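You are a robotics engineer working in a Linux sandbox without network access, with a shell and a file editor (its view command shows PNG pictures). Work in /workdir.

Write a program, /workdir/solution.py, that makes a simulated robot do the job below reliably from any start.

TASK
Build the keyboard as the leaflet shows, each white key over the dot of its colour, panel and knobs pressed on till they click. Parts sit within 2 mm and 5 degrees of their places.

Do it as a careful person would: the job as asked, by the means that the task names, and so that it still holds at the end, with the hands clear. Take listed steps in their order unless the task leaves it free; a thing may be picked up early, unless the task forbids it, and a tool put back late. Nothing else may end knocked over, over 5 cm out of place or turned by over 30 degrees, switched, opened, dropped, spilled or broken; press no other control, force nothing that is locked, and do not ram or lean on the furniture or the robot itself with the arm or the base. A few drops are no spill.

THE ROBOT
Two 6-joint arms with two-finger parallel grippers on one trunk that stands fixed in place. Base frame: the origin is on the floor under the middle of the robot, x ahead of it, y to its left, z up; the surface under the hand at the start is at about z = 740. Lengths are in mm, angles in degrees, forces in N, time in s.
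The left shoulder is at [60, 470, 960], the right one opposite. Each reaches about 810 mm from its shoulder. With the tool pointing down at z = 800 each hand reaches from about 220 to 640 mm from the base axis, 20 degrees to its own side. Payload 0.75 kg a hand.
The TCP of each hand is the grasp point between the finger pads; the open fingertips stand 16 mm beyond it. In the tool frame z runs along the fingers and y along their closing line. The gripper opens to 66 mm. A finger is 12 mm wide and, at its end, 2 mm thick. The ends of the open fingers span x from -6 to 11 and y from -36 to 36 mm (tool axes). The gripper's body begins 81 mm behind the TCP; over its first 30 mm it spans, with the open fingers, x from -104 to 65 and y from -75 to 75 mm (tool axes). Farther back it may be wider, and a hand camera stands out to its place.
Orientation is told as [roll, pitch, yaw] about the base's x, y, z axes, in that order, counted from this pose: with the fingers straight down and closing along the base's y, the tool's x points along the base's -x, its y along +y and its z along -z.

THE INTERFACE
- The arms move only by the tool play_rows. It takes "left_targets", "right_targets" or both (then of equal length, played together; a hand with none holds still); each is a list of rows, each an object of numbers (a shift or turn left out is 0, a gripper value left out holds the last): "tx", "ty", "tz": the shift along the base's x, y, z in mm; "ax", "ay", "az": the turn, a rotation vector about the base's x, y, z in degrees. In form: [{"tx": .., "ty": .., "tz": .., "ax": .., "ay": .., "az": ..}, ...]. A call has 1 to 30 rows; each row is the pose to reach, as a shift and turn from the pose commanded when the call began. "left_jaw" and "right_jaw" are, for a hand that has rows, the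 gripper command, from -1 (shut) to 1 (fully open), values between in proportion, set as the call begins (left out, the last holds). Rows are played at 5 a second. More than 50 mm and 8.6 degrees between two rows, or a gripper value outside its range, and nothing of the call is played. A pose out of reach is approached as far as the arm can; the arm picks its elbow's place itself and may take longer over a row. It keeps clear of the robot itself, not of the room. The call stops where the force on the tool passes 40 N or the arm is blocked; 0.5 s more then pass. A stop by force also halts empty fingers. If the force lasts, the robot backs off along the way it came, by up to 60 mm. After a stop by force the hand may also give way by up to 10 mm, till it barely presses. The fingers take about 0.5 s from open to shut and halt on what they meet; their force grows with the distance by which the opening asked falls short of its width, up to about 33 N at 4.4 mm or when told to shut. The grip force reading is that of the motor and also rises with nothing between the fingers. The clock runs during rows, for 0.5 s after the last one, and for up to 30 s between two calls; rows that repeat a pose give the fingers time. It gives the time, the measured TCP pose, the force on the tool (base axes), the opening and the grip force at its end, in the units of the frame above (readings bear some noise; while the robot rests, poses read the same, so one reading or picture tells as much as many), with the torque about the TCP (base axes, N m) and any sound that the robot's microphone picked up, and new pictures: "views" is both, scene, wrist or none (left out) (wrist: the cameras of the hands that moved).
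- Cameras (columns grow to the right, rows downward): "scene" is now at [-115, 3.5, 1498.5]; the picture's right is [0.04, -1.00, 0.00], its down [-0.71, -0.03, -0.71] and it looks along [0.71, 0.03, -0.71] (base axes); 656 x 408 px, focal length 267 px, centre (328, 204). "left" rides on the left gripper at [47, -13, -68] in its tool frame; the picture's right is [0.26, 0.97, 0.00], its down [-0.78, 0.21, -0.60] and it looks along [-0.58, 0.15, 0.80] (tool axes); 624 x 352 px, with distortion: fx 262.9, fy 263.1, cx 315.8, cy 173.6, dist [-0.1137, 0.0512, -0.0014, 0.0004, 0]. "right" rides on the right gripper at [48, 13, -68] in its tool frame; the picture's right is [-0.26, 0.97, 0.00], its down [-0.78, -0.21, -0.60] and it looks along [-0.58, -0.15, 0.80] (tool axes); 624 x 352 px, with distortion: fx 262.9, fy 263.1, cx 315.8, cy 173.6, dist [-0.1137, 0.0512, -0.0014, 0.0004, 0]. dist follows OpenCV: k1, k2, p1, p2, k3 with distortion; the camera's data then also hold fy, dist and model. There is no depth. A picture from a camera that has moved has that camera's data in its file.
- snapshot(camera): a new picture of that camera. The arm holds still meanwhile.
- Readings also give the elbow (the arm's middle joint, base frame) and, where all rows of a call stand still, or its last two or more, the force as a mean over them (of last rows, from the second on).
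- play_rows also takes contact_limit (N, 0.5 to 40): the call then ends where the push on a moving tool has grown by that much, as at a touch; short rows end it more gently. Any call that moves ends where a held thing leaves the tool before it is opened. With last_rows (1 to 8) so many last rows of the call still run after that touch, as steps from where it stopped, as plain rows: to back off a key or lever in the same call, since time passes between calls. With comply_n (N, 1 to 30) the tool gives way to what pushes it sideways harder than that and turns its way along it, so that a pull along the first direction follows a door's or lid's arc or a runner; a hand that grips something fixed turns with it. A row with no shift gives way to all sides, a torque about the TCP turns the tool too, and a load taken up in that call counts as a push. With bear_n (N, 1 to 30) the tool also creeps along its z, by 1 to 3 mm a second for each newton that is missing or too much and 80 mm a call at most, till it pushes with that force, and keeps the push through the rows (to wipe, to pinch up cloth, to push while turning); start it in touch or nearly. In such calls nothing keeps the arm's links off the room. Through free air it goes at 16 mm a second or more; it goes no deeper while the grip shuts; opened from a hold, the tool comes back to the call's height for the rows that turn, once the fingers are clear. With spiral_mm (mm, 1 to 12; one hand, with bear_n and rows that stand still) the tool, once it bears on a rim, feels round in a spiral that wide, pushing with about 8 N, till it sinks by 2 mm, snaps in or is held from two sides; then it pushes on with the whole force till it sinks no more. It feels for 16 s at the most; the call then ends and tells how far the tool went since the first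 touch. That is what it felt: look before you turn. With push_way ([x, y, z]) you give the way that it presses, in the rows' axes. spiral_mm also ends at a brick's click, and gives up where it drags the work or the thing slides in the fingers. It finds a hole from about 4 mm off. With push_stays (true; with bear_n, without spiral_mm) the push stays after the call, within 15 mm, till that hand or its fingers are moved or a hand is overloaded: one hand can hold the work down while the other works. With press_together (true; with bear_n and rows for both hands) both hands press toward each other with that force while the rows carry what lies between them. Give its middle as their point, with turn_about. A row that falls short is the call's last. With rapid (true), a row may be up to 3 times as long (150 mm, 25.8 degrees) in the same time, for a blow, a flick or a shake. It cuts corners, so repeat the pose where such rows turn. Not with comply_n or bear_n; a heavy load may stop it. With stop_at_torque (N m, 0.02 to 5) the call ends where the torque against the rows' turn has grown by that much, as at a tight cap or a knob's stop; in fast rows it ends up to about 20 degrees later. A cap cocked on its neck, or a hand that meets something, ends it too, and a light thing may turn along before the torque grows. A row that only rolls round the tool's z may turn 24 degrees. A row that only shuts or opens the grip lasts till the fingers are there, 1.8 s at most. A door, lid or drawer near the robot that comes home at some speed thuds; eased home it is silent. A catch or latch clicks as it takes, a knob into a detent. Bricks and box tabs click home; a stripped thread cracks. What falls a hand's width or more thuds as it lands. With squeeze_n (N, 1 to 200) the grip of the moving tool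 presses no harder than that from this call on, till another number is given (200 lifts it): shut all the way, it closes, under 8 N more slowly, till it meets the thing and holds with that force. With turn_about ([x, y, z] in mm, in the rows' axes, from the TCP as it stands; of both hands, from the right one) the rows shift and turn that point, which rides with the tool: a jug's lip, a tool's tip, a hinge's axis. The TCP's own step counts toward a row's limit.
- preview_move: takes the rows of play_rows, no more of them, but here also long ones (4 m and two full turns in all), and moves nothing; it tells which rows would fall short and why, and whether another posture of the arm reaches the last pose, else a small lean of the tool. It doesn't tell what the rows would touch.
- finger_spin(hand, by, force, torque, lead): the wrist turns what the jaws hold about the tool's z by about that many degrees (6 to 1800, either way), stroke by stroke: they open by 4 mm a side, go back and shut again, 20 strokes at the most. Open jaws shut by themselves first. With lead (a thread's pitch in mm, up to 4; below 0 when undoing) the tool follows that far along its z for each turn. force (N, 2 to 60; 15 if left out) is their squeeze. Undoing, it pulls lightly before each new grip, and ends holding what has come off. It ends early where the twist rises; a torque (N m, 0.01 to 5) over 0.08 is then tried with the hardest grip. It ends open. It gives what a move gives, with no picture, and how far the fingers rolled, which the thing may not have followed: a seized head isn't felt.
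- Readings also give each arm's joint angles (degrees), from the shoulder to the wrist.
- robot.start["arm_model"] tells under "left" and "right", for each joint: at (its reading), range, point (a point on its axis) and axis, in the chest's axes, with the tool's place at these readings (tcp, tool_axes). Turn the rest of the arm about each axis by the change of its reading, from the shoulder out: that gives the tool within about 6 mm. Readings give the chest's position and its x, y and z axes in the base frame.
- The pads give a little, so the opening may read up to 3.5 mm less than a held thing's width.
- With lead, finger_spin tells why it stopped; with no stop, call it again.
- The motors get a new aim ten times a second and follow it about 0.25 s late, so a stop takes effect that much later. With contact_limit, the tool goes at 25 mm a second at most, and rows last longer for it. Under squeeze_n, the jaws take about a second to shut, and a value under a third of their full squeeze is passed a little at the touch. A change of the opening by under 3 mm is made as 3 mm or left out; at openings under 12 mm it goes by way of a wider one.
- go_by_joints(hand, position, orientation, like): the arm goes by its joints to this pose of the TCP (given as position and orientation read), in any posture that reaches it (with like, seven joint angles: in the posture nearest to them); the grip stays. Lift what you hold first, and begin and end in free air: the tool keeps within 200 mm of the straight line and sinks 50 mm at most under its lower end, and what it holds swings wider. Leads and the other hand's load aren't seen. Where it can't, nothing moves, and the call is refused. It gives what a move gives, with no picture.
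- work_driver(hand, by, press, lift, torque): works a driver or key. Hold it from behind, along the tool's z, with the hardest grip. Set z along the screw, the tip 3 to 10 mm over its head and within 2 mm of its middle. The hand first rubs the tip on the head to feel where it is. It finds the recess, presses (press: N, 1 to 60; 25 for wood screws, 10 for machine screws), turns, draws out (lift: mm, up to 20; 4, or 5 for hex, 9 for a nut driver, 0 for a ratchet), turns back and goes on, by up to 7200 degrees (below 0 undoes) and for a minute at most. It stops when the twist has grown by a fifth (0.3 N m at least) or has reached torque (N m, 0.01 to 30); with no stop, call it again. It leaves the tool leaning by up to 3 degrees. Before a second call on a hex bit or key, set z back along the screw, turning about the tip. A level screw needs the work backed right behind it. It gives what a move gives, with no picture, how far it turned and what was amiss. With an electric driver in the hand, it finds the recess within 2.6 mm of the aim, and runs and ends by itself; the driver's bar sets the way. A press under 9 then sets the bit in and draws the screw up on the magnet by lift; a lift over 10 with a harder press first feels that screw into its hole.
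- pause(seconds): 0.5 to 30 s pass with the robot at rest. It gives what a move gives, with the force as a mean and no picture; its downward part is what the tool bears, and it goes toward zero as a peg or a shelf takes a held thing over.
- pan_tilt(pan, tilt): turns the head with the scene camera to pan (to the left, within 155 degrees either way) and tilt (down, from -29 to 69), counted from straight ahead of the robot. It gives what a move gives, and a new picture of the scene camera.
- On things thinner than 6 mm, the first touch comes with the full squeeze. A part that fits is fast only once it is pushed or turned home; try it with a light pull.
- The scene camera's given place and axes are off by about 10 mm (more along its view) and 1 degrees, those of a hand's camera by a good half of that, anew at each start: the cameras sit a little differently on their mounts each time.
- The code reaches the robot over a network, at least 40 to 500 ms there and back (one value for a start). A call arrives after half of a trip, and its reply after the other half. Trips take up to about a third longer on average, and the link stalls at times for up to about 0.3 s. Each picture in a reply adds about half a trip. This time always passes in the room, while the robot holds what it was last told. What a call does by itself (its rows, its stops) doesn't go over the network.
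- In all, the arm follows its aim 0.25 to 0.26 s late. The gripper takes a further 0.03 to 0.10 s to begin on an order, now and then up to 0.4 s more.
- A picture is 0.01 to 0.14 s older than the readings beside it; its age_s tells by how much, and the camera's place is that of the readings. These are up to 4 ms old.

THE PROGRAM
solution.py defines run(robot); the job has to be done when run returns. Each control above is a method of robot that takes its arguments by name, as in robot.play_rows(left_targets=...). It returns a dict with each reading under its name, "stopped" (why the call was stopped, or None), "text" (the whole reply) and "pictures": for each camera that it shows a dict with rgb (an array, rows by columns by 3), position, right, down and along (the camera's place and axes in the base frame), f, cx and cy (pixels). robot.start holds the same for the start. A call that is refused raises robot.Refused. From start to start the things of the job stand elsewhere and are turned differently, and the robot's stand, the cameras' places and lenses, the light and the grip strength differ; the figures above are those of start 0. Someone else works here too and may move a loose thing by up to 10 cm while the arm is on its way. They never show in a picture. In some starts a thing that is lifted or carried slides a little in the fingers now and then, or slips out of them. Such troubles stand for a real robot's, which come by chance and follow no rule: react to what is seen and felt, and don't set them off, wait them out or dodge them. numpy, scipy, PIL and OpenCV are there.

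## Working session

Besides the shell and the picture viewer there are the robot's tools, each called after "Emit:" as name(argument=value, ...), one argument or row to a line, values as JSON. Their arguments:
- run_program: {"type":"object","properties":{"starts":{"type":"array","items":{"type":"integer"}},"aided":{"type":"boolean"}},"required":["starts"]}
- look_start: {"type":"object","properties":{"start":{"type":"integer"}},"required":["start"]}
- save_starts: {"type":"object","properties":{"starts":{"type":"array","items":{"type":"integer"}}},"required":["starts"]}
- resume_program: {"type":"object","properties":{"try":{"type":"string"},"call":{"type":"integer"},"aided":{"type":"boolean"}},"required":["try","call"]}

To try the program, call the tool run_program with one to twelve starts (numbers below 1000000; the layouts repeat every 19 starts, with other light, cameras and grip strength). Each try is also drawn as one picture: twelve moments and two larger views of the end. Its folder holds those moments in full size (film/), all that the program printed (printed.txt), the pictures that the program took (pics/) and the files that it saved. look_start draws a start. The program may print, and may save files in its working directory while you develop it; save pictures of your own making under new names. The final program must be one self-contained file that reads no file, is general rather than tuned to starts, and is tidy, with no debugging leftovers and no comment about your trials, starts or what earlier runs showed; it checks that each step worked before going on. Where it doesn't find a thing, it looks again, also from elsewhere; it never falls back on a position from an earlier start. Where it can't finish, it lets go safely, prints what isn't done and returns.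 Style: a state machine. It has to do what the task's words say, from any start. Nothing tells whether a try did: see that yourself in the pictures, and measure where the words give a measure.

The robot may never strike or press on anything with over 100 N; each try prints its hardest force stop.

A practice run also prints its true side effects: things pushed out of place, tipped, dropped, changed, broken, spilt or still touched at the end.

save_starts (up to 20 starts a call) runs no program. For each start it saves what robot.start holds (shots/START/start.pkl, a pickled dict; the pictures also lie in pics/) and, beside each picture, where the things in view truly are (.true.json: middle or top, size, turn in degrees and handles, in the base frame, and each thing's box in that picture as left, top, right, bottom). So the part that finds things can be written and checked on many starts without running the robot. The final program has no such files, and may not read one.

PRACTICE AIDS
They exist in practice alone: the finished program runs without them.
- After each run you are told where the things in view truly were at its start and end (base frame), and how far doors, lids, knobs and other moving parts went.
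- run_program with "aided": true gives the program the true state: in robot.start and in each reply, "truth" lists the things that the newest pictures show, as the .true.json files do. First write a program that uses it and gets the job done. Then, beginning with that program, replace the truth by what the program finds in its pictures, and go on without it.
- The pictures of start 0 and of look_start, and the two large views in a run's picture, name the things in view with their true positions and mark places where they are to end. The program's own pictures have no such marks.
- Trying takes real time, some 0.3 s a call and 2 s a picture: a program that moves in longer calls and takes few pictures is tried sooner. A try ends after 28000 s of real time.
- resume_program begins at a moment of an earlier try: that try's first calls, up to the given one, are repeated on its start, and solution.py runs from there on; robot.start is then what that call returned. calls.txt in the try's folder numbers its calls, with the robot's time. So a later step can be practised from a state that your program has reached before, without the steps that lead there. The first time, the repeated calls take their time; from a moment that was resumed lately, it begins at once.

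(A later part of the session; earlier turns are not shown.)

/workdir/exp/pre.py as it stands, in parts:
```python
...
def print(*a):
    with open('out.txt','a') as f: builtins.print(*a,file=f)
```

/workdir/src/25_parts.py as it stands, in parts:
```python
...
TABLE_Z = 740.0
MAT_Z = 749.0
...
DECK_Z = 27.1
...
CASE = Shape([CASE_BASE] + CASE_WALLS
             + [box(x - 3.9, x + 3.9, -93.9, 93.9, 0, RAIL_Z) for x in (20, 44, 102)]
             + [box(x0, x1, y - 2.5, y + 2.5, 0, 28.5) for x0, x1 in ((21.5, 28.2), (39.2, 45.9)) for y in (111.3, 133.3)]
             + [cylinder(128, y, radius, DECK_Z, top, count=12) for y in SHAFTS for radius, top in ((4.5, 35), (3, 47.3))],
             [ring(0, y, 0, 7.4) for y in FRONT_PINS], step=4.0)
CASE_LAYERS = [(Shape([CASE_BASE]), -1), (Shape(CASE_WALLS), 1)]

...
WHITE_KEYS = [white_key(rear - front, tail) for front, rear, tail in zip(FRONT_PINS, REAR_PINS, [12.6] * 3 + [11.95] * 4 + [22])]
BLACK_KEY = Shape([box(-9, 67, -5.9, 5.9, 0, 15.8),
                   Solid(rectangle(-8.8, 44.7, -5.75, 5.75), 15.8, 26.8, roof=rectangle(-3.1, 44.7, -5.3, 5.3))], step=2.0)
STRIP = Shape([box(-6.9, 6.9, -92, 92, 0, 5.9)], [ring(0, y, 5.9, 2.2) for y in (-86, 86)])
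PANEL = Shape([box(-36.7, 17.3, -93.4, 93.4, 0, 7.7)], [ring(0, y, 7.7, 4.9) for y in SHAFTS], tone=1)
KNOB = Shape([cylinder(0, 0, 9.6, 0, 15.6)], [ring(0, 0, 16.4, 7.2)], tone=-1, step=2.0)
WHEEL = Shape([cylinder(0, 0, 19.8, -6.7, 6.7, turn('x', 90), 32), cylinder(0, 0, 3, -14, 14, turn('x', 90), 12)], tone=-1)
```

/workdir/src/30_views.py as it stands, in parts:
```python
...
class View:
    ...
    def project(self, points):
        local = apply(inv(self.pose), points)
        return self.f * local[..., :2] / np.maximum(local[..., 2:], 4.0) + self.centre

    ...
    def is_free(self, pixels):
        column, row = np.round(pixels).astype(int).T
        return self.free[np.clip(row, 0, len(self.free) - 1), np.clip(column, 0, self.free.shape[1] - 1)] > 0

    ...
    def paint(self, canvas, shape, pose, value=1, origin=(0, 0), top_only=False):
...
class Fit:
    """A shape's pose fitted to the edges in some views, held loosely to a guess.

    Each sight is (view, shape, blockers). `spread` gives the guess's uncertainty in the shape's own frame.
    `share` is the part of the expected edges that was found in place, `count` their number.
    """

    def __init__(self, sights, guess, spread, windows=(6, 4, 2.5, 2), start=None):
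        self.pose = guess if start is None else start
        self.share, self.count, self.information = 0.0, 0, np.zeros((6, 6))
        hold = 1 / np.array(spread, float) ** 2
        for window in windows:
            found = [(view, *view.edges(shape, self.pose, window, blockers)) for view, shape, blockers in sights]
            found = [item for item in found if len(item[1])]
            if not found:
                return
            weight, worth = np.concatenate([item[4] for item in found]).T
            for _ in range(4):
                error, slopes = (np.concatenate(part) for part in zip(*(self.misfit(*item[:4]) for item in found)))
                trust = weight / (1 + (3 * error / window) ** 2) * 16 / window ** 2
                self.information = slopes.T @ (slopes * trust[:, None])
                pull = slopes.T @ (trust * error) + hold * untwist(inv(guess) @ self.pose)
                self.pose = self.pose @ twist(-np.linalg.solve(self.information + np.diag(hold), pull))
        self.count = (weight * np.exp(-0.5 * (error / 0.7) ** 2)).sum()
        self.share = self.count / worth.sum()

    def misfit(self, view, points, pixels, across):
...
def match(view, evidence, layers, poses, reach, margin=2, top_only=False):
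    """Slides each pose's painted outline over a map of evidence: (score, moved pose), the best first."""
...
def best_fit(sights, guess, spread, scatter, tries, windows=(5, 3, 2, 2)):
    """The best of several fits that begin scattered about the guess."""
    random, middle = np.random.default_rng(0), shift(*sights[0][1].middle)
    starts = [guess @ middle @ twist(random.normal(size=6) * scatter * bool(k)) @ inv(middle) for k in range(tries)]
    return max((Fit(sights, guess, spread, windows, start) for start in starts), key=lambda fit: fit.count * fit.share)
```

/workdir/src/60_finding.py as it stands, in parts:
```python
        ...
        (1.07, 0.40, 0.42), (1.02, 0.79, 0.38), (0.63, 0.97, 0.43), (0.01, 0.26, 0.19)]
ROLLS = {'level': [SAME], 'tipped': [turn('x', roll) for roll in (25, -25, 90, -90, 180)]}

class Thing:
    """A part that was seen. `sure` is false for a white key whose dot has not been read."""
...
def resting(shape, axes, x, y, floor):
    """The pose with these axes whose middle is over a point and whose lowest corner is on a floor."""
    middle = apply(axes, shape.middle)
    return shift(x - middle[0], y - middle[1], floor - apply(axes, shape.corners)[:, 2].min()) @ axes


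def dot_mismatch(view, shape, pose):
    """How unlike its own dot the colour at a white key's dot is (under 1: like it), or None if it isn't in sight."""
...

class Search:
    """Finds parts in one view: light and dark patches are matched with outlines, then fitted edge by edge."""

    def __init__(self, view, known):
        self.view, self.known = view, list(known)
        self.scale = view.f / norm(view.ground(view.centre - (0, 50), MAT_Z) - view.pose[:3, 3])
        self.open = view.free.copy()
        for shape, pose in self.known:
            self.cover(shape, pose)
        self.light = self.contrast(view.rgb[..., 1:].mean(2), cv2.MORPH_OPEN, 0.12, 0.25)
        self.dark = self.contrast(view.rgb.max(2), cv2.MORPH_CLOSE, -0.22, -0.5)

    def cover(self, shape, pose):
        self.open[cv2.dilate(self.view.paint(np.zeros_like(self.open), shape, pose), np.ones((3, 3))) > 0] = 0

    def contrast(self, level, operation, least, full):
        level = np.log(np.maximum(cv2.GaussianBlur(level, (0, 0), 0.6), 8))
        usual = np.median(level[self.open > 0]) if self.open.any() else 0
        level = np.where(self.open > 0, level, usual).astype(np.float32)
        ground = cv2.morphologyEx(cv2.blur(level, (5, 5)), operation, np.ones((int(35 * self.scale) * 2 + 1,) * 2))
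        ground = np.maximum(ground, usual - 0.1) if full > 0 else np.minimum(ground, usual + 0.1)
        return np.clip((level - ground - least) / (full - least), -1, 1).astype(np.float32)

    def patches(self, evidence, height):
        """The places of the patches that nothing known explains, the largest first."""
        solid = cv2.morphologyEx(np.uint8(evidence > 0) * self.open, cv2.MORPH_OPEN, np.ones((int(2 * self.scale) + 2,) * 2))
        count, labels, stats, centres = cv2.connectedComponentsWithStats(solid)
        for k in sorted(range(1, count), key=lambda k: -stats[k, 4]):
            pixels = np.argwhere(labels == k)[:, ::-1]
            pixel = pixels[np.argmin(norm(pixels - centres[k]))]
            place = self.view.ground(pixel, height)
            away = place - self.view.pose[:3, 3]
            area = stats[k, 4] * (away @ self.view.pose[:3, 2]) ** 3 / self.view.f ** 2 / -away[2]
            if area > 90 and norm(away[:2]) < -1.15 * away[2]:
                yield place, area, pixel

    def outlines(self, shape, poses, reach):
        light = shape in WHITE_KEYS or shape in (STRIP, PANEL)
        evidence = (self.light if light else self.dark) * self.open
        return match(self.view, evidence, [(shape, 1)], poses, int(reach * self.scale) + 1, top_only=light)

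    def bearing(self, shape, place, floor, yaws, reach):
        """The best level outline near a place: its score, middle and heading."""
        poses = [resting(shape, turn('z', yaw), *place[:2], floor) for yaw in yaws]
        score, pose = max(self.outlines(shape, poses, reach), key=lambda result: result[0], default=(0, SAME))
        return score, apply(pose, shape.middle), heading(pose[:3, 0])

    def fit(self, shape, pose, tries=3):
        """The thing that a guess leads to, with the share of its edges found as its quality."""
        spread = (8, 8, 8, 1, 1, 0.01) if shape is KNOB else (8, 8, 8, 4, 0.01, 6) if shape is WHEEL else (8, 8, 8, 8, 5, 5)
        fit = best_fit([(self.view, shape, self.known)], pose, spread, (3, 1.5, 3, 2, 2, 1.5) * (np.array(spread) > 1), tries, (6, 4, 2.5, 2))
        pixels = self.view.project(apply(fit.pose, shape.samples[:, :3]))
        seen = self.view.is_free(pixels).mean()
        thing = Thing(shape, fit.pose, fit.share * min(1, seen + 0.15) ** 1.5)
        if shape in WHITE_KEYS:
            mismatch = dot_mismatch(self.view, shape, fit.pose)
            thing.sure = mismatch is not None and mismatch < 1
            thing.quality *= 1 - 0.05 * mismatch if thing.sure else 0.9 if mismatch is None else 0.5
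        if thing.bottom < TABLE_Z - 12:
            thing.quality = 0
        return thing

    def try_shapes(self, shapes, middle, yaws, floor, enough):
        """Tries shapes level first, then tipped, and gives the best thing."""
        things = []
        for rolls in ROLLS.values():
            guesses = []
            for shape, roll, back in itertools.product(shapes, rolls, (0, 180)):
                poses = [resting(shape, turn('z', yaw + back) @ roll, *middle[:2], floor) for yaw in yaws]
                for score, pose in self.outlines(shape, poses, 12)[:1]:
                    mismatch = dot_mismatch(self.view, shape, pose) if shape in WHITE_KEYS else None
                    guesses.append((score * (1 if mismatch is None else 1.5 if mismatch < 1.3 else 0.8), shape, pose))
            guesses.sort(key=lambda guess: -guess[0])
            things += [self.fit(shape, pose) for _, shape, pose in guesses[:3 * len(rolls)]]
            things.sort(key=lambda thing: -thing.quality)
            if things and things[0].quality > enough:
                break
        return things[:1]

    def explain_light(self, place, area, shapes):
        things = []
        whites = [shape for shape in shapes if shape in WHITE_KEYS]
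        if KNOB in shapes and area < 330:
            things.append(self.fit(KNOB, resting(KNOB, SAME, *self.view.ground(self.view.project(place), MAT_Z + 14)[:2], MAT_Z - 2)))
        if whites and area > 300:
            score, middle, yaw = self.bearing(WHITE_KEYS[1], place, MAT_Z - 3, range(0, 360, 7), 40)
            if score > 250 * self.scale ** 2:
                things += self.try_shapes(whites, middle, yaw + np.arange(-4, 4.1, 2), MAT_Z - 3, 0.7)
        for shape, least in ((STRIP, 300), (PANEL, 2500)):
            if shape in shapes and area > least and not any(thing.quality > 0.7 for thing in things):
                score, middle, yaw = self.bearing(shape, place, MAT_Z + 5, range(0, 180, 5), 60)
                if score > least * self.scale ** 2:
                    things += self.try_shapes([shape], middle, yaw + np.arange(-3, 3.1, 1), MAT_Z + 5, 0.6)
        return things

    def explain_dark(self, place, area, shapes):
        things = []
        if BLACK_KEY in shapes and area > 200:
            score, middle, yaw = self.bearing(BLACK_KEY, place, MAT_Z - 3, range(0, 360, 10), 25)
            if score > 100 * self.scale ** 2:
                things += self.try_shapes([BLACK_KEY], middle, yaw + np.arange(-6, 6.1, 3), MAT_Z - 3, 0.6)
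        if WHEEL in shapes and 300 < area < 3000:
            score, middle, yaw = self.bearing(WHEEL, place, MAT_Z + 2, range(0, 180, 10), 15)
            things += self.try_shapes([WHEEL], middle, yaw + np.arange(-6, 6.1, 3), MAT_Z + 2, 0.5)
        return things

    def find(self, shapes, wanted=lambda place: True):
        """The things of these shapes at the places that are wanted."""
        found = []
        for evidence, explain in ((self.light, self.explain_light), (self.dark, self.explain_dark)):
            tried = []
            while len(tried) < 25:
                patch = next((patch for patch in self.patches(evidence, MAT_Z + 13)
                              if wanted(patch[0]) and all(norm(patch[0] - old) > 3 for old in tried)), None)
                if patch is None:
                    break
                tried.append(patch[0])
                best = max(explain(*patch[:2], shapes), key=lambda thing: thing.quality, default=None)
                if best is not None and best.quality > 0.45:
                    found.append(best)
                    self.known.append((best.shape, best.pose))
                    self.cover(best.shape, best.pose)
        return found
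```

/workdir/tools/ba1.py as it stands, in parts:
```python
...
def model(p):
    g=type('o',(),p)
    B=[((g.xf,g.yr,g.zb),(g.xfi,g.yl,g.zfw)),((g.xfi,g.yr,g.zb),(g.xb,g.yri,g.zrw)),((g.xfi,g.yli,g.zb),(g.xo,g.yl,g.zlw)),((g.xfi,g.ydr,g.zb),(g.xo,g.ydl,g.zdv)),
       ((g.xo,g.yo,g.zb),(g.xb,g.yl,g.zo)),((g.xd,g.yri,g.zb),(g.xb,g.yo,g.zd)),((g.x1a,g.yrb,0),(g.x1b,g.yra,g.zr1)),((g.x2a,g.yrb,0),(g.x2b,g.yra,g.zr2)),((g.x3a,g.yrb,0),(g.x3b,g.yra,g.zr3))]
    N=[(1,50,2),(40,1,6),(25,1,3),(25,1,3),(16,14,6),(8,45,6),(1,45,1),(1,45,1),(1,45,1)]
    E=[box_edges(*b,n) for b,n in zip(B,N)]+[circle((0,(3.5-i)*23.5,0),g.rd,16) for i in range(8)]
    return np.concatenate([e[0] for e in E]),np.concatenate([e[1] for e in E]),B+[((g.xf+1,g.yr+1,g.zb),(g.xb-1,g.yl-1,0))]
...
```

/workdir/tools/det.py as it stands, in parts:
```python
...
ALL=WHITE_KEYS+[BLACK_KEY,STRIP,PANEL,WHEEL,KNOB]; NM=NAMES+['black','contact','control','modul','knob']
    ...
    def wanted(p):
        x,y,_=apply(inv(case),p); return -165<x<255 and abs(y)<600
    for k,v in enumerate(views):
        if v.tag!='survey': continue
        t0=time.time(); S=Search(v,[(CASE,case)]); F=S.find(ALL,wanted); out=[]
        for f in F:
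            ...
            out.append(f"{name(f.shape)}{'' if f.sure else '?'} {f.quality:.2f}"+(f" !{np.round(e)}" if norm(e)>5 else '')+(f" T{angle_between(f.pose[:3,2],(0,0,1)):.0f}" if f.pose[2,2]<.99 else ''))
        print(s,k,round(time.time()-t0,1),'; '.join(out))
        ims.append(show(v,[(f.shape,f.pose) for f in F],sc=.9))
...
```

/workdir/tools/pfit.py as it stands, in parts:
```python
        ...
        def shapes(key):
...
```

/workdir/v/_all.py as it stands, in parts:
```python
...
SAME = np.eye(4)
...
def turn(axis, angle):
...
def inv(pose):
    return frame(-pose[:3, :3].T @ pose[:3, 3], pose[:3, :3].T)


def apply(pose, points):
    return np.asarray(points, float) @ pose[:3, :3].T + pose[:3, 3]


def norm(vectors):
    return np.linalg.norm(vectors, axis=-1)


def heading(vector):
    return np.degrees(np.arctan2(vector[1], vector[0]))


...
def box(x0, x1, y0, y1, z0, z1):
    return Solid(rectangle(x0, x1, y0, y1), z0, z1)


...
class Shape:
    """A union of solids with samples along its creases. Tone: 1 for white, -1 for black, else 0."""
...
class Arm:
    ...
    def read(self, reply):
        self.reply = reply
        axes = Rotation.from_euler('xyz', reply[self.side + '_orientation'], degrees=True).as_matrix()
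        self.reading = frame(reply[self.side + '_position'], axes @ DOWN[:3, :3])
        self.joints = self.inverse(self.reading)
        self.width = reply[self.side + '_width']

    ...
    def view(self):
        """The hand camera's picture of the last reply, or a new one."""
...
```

View /workdir/v/a.png

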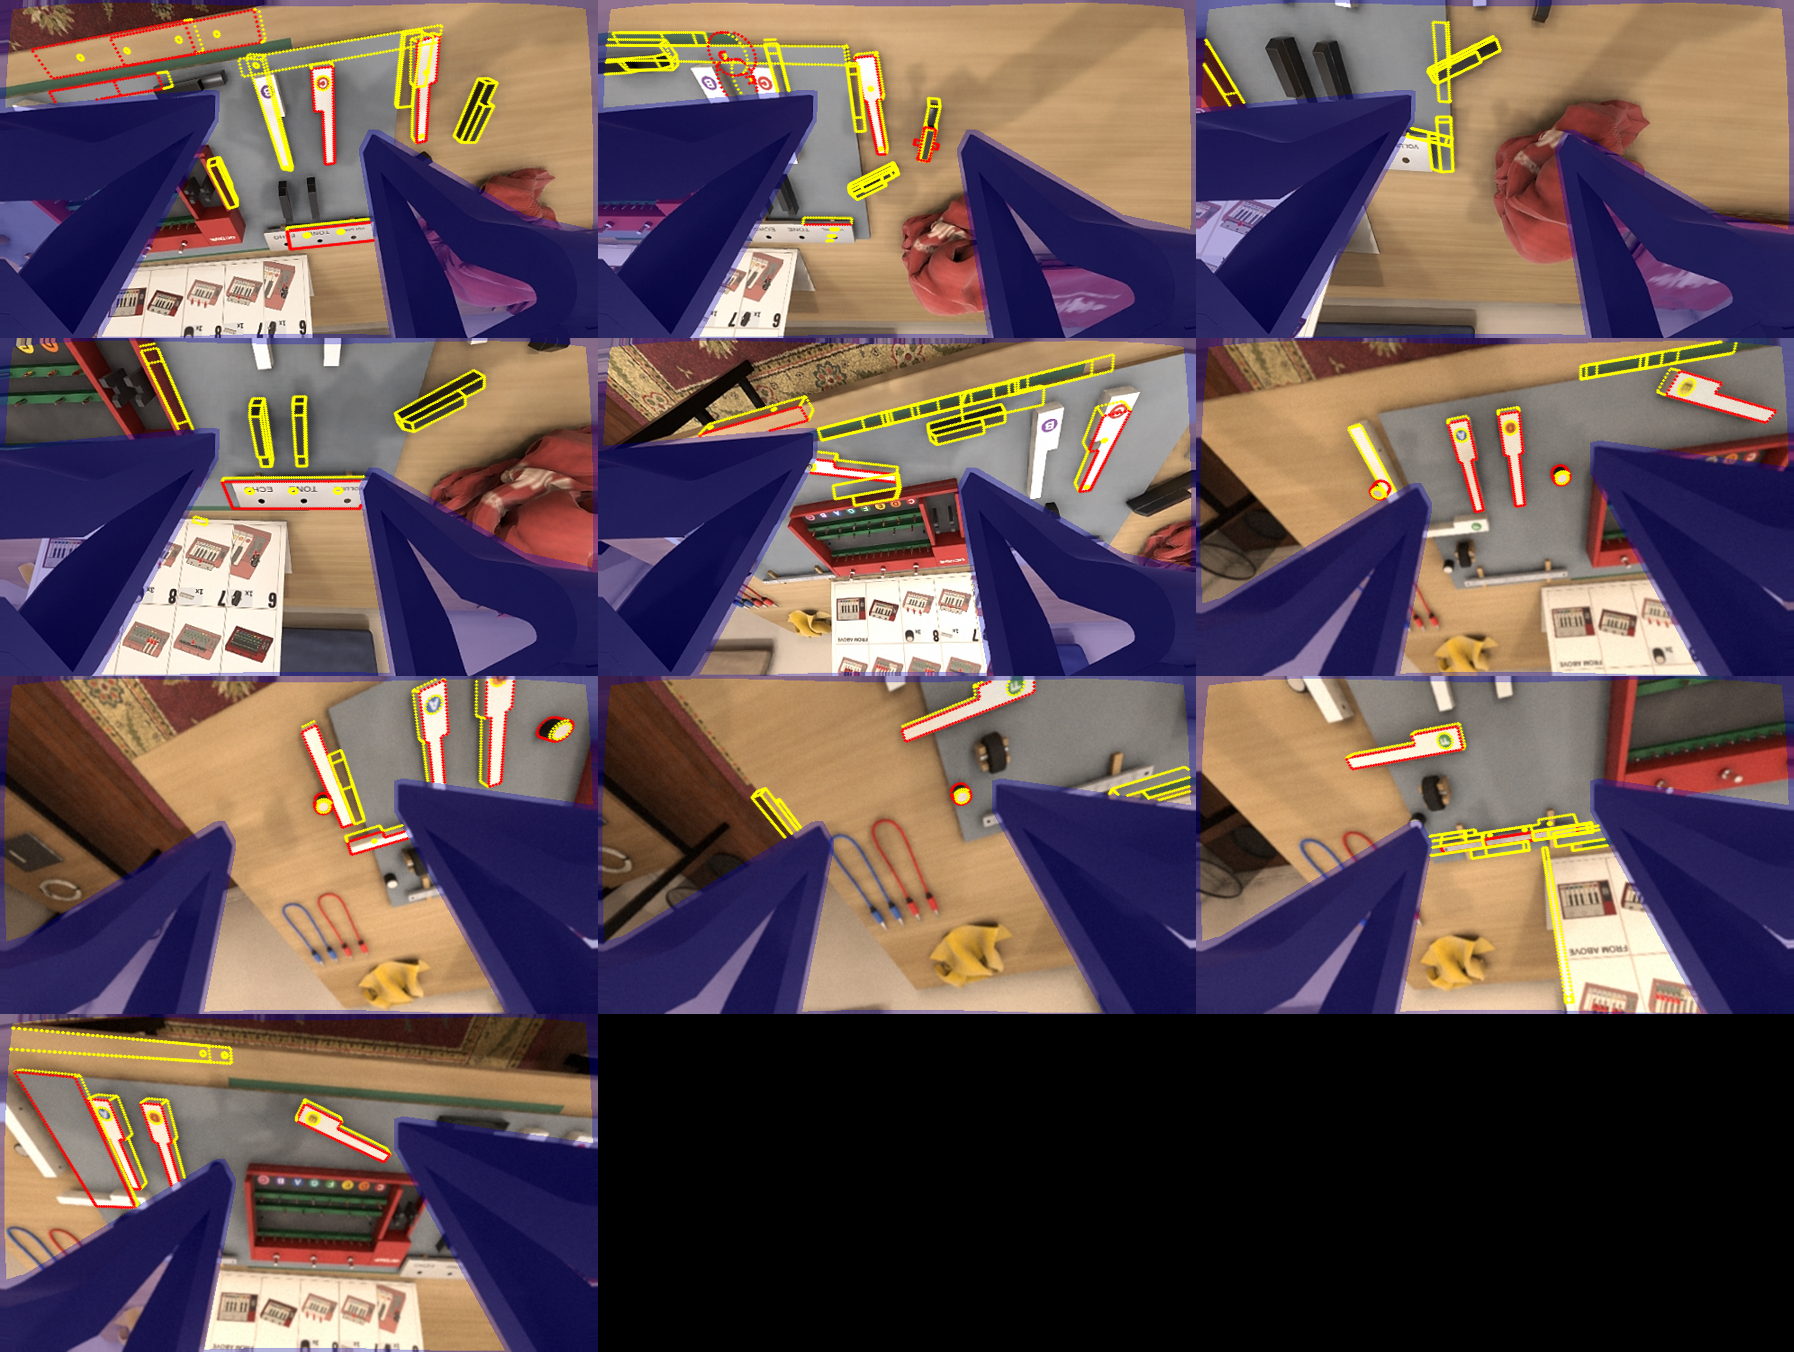

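```bash
cd /workdir && python3 - <<'E'
s=open('src/30_views.py').read()
s=s.replace("""    `share` is the part of the expected edges that was found in place, `count` their number.
""","""    `share` is the part of the expected edges that was found in place and `count` their number; `ends` is
    that part among the edges that fix the shape lengthwise or sideways, whichever is less.
""")
s=s.replace("self.share, self.count, self.information = 0.0, 0, np.zeros((6, 6))","self.share, self.count, self.ends, self.information = 0.0, 0, 0.0, np.zeros((6, 6))")
s=s.replace("""        self.count = (weight * np.exp(-0.5 * (error / 0.7) ** 2)).sum()
        self.share = self.count / worth.sum()
""","""        weight = weight * np.exp(-0.5 * (error / 0.7) ** 2)
        bearing = slopes[:, :2] ** 2 / (slopes[:, :3] ** 2).sum(1, keepdims=True)
        self.count = weight.sum()
        self.share, self.ends = self.count / worth.sum(), (weight @ bearing / (worth @ bearing + 0.5)).min()
""")
s=s.replace("key=lambda fit: fit.count * fit.share)","key=lambda fit: fit.share * (fit.ends + 0.5) * fit.count ** 0.3)")
open('src/30_views.py','w').write(s)
s=open('src/25_parts.py').read()
s=s.replace("CASE_LAYERS =","CASE_HULL = Shape([box(-20.5, 148.7, -102.7, 148.8, -10.5, 11.4), box(-15.7, 148.7, -102.7, 101.7, 11.4, DECK_Z),\n                   box(20, 148.7, 101.7, 148.8, 11.4, DECK_Z)], step=50)\nCASE_LAYERS =")
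open('src/25_parts.py','w').write(s)
s=open('src/60_finding.py').read()
a=s.index("class Search")
s=s[:a]+'''class Search:
    """Finds parts in one view: light and dark patches are matched with outlines, then fitted edge by edge."""

    def __init__(self, view, known, area):
        self.view, self.known, self.hints = view, list(known), []
        self.scale = view.f / norm(view.ground(view.centre - (0, 50), MAT_Z) - view.pose[:3, 3])
        pixels = np.indices(view.free.shape)[::-1].transpose(1, 2, 0)
        self.open = view.free * area(view.ground(pixels, MAT_Z))
        for shape, pose in self.known:
            self.cover(shape, pose)
        rgb = cv2.GaussianBlur(view.rgb, (0, 0), 0.7).clip(8, None)
        low, high = rgb.min(2), rgb.max(2)
        self.light = np.minimum(self.contrast(rgb[..., 1:].mean(2), cv2.MORPH_OPEN, 0.10, 0.22), (low / high - 0.69) / 0.05).clip(-1)
        self.dark = np.minimum(self.contrast(high, cv2.MORPH_CLOSE, -0.3, -0.55), ((low + 15) / (high + 15) - 0.55) / 0.1).clip(-1)

    def cover(self, shape, pose):
        self.open[cv2.dilate(self.view.paint(np.zeros_like(self.open), shape, pose), np.ones((3, 3))) > 0] = 0

    def contrast(self, level, operation, least, full):
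        level = np.log(level)
        usual = np.median(level[self.open > 0]) if self.open.any() else 0
        level = np.where(self.open > 0, level, usual).astype(np.float32)
        ground = cv2.morphologyEx(cv2.blur(level, (5, 5)), operation, np.ones((int(40 * self.scale) * 2 + 1,) * 2))
        ground = np.maximum(ground, usual - 0.08) if full > 0 else np.minimum(ground, usual)
        return np.clip((level - ground - least) / (full - least), -1, 1).astype(np.float32)

    def patches(self, evidence):
        """The place and area of each patch that nothing known explains, the largest first."""
        solid = cv2.morphologyEx(np.uint8(evidence > 0) * self.open, cv2.MORPH_OPEN, np.ones((int(2 * self.scale) + 2,) * 2))
        count, labels, stats, centres = cv2.connectedComponentsWithStats(solid)
        for k in sorted(range(1, count), key=lambda k: -stats[k, 4]):
            place = self.view.ground(centres[k], MAT_Z + 13)
            away = place - self.view.pose[:3, 3]
            area = stats[k, 4] * (away @ self.view.pose[:3, 2]) ** 3 / self.view.f ** 2 / -away[2]
            if area > 90 and norm(away[:2]) < -1.3 * away[2]:
                yield place, area

    def outlines(self, shape, poses, reach):
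        evidence = (self.light if shape in PALE else self.dark) * self.open
        return match(self.view, evidence, [(shape, 1)], poses, int(reach * self.scale) + 1, top_only=shape in PALE)

    def fill(self, shape, pose):
        """The part of the outline that is in sight, and the part of that which has the shape's tone."""
        stamp = self.view.paint(np.zeros_like(self.open), shape, pose, top_only=shape in PALE) * self.open > 0
        seen = self.view.is_free(self.view.project(apply(pose, shape.samples[:, :3]))).mean()
        if shape is KNOB:
            evidence = np.maximum(self.light, self.dark) if (self.dark[stamp] > 0).sum() > 0.06 * stamp.sum() else self.dark
        else:
            evidence = self.light if shape in PALE else self.dark
        return seen, (evidence[stamp] > -0.5).sum() / (stamp.sum() + 1)

    def fit(self, shape, pose, tries=3):
        """The thing that a guess leads to."""
        spread = np.array(FREEDOM.get(shape, (8, 8, 8, 8, 4, 5)))
        near = [item for item in self.known if norm(apply(item[1], item[0].middle) - pose[:3, 3]) < 60 + norm(item[0].high - item[0].low)]
        fit = best_fit([(self.view, shape, near)], pose, spread, (3, 1, 2, 2, 1, 1) * (spread > 1), tries, (6, 4, 2.5, 2))
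        seen, fill = self.fill(shape, fit.pose)
        thing = Thing(shape, fit.pose, (fit.share + fit.ends) / 2 * min(1, seen + 0.1) * min(1, fill / 0.7))
        if shape in WHITE_KEYS:
            mismatch = dot_mismatch(self.view, shape, fit.pose)
            thing.sure = mismatch is not None and mismatch < 1
            thing.quality *= 1 - 0.05 * mismatch if thing.sure else 0.5 if fit.pose[2, 2] > 0.6 else 0.9
        if not TABLE_Z - 10 < thing.bottom < MAT_Z + 45:
            thing.quality = 0
        return thing

    def explain(self, shapes, model, place, reach, turns, floor):
        """Finds where a model's outline fits near a place, then tries the shapes there, first level, then tipped."""
        poses = [resting(model, turn('z', yaw), *place[:2], floor) for yaw in turns]
        score, pose = max(self.outlines(model, poses, reach), key=lambda result: result[0], default=(0, None))
        seen, fill = self.fill(model, pose) if score > 0 else (0, 0)
        if seen < 0.6 or fill < 0.55:
            return []
        middle, yaws = apply(pose, model.middle), heading(pose[:3, 0]) + np.linspace(-0.6, 0.6, 5) * turns.step
        things = []
        for rolls in ROLLS:
            guesses = []
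            for shape, roll, back in itertools.product(shapes, rolls, (0, 180)):
                poses = [resting(shape, turn('z', yaw + back) @ roll, *middle[:2], floor) for yaw in yaws[::1 + (len(rolls) > 1)]]
                for score, pose in self.outlines(shape, poses, 12)[:1]:
                    mismatch = dot_mismatch(self.view, shape, pose) if shape in WHITE_KEYS else None
                    guesses.append((score * (1 if mismatch is None else 2 if mismatch < 1.5 else 0.8), shape, pose))
            guesses.sort(key=lambda guess: -guess[0])
            things += [self.fit(shape, pose) for _, shape, pose in guesses[:max(2, 2 * len(rolls))]]
            if any(thing.quality > 0.62 for thing in things):
                break
        return things

    def light_things(self, place, area, shapes):
        things, whites = [], [shape for shape in shapes if shape in WHITE_KEYS]
        if KNOB in shapes and area < 300:
            things.append(self.fit(KNOB, resting(KNOB, SAME, *place[:2], MAT_Z - 3)))
        if PANEL in shapes and area > 4000:
            things += self.explain([PANEL], PANEL, place, 50, range(0, 180, 5), MAT_Z + 5)
        if whites and 500 < area and not any(thing.quality > 0.62 for thing in things):
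            things += self.explain(whites, WHITE_KEYS[1], place, 40, range(0, 360, 7), MAT_Z - 3)
        if STRIP in shapes and 500 < area and not any(thing.quality > 0.62 for thing in things):
            things += self.explain([STRIP], STRIP, place, 60, range(0, 180, 4), MAT_Z + 5)
        return things

    def dark_things(self, place, area, shapes):
        things = []
        if BLACK_KEY in shapes and area > 200:
            things += self.explain([BLACK_KEY], BLACK_KEY, place, 30, range(0, 360, 10), MAT_Z - 3)
        if WHEEL in shapes and 300 < area < 3000 and not any(thing.quality > 0.62 for thing in things):
            things += self.explain([WHEEL], WHEEL, place, 15, range(0, 180, 10), MAT_Z + 2)
        return things

    def find(self, shapes):
        """The things of these shapes. Patches left unexplained become hints."""
        found = []
        for evidence, explain in ((self.light, self.light_things), (self.dark, self.dark_things)):
            tried = []
            while len(tried) < 20:
                patch = next((patch for patch in self.patches(evidence) if all(norm(patch[0] - old) > 3 for old in tried)), None)
                if patch is None:
                    break
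                tried.append(patch[0])
                best = max(explain(*patch, shapes), key=lambda thing: thing.quality, default=None)
                if best is not None and best.quality > 0.5:
                    found.append(best)
                    self.known.append((best.shape, best.pose))
                    self.cover(best.shape, best.pose)
                else:
                    self.hints.append(patch[0])
        return found


'''
s=s.replace("ROLLS = {'level': [SAME], 'tipped': [turn('x', roll) for roll in (25, -25, 90, -90, 180)]}",
"""ROLLS = [SAME], [turn('x', roll) for roll in (25, -25, 90, -90, 180)]
PALE = WHITE_KEYS + [STRIP, PANEL]
FREEDOM = {KNOB: (8, 8, 6, 1, 1, 0.01), WHEEL: (8, 8, 6, 4, 0.01, 6)}""")
open('src/60_finding.py','w').write(s)
s=open('tools/det.py').read()
s=s.replace("x,y,_=apply(inv(case),p); return -165<x<255 and abs(y)<600","p=apply(inv(case),p); return (p[...,0]>-165)&(p[...,0]<255)&(abs(p[...,1])<600)")
s=s.replace("S=Search(v,[(CASE,case)]); F=S.find(ALL,wanted)","S=Search(v,[(CASE_HULL,case)],wanted); F=S.find(ALL)").replace("'; '.join(out))","'; '.join(out),'| hints',len(S.hints))")
s=s.replace("if v.tag!='survey': continue","if v.tag in ('cal','finger') or (v.tag=='survey')!=(os.environ.get('C') is None): continue").replace("print(s,k,","print(s,k,v.tag[:4],")
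open('tools/det.py','w').write(s)
E
cd tools; python3 det.py 0,13 e
```

```text
0 9 surv 8.8 purple 0.91; contact 0.58 ![-297.  524.    0.] T170; contact 0.54 ![-221.  533.   21.] T29; black 0.81; black 0.66 ![ 2. -0.  7.]; black 0.78 ![-0. -2.  7.]; black 0.66 ![12.  8. -8.]; black 0.86 ![ -41. -160.  -16.] T91 | hints 21
0 10 surv 10.2 contact 0.62 ![-294.  528.  -11.] T168; teal 0.88 ![ 6. -0.  0.]; black 0.71 ![6. 1. 0.]; black 0.77 ![-2.  2.  5.] T172; black 0.56 ![ -83. -157.  -14.] T12; black 0.69 ![6. 1. 0.] | hints 20
0 11 surv 6.4 teal 0.96 ![ 5. -0.  1.] | hints 20
0 12 surv 6.4 control 0.93; teal 0.88; black 0.71; black 0.70; black 0.66 ![-4.  6. 29.] T167; black 0.90 ![ 0.  3. 15.]; black 0.54 ![72. 15. -1.] T9 | hints 15
0 13 surv 8.1 red 0.91 ![ 4.  3. -1.]; purple 0.93; contact 0.54 ![-298.  353.   -4.] T164; black 0.65 ![-258. -166.   -4.]; black 0.62 ![-258.  -49.    0.]; black 0.50 ![-260. -276.   -2.]; black 0.75 ![-258. -100.   -3.] T10 | hints 13
0 29 surv 8.7 pink 0.92; orange 0.95; green 0.88; contact 0.93; knob 0.89; knob 0.87; knob 0.77; black 0.54 ![  30. -491.  -17.] T97; black 0.62 ![  71. -399.   10.] T112; black 0.76 ![-172. -520.   -6.] T169; black 0.64 ![  83. -467.   -3.] T175 | hints 18
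0 30 surv 9.0 orange 0.94; blue 0.92; black 0.57 ![-227. -759.    6.] T39; black 0.73 ![-172. -524.   -6.] T40; black 0.60 ![-261. -640.   14.] T178 | hints 24
0 31 surv 6.5 teal? 0.55 ![ -36. -852.    8.] T176; knob 0.92; black 0.61 ![ -79. -762.    8.] T40; modul 0.61 T179 | hints 16
0 32 surv 7.7 blue 0.91; green 0.95; contact 0.78 ![ 3. -4. -4.]; knob 0.90; modul 0.62 ![-3.  1.  4.] T179; black 0.57 ![  99. -439.  -17.] T114; black 0.51 ![ 100. -373.  -15.] T60; black 0.62 ![  99. -359.  -14.] T119; black 0.67 ![  99. -464.  -14.] T161 | hints 16
0 33 surv 6.6 pink 0.78; black 0.66 ![-262. -176.   13.]; black 0.63 ![-262. -292.    5.] T10; black 0.59 ![-133. -201.    3.] T172; black 0.63 ![-260.  -85.   -0.] T174 | hints 19
13 8 surv 7.7 contact 0.63 ![-215.  466.  -17.] T171; red 0.96; teal? 0.80 T179; contact 0.52 ![-21. 499.   0.] T12; black 0.81 | hints 12
13 9 surv 7.9 control 0.52 ![-212.   92.   -8.] T172; contact 0.53 ![-309.  543.   31.] T165; teal? 0.86 T177; black 0.62; black 0.64 ![-5. -2.  4.]; black 0.84 T12 | hints 11
13 10 surv 3.5 black 0.69 T8 | hints 14
13 11 surv 5.8 black 0.77 T9; black 0.79; black 0.63; black 0.60 ![-5.  3.  6.]; black 0.68 T75; black 0.66 ![ 2.  1. 14.] T17 | hints 11
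13 12 surv 5.9 red? 0.61 ![ -43. -286.   -1.] T179; black 0.52 ![ -83. -127.   10.] T79 | hints 11
13 28 surv 7.1 yellow 0.87; contact 0.52 ![-203. -151.  -12.] T152; blue 0.95; knob 0.66; knob 0.51; black 0.61 ![ 195. -457.   11.] T103 | hints 14
13 29 surv 6.3 blue 0.77; orange? 0.58 T180; pink? 0.81 T90; red? 0.54 ![  98. -620.  -10.] T78; knob 0.79; knob 0.59; black 0.54 ![ 104. -525.   -8.] T93 | hints 12
13 30 surv 1.9 green 0.87; knob 0.73 | hints 13
13 31 surv 4.2 green 0.93; contact 0.76; modul 0.61 | hints 22
13 32 surv 6.3 blue 0.86; orange 0.83; yellow 0.86; black 0.52 ![  77. -230.    0.] T36 | hints 16
```

```bash
cd /workdir; ls; wc -l src/*.py exp/*.py tools/*.py; cat tools/build.sh
```

```text
__pycache__
exp
pics
runs
shots
solution.py
src
start0
tools
v
   13 src/00_head.py
   55 src/10_frames.py
   94 src/20_shapes.py
   40 src/25_parts.py
  179 src/30_views.py
  225 src/40_arm.py
   81 src/50_calibration.py
  171 src/60_finding.py
   25 exp/cals.py
   71 exp/collect.py
   47 exp/peck.py
    4 exp/pre.py
   15 exp/slack.py
   36 tools/ba0.py
   41 tools/ba1.py
   43 tools/ba2.py
   82 tools/base.py
   24 tools/data.py
   20 tools/det.py
   43 tools/edge.py
   28 tools/fing.py
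   27 tools/fing2.py
   33 tools/fing3.py
   28 tools/fing4.py
   38 tools/kin0.py
   24 tools/lib.py
   37 tools/pfit.py
   18 tools/rect.py
   13 tools/rectavg.py
   22 tools/t.py
    9 tools/tab.py
    5 tools/tab2.py
   17 tools/up.py
 1608 total
#!/bin/bash
# build.sh [experiment file]: joins src (and an experiment) into solution.py
cd /workdir; cat src/*.py $1 > solution.py; python3 -m py_compile solution.py && wc -l solution.py
```

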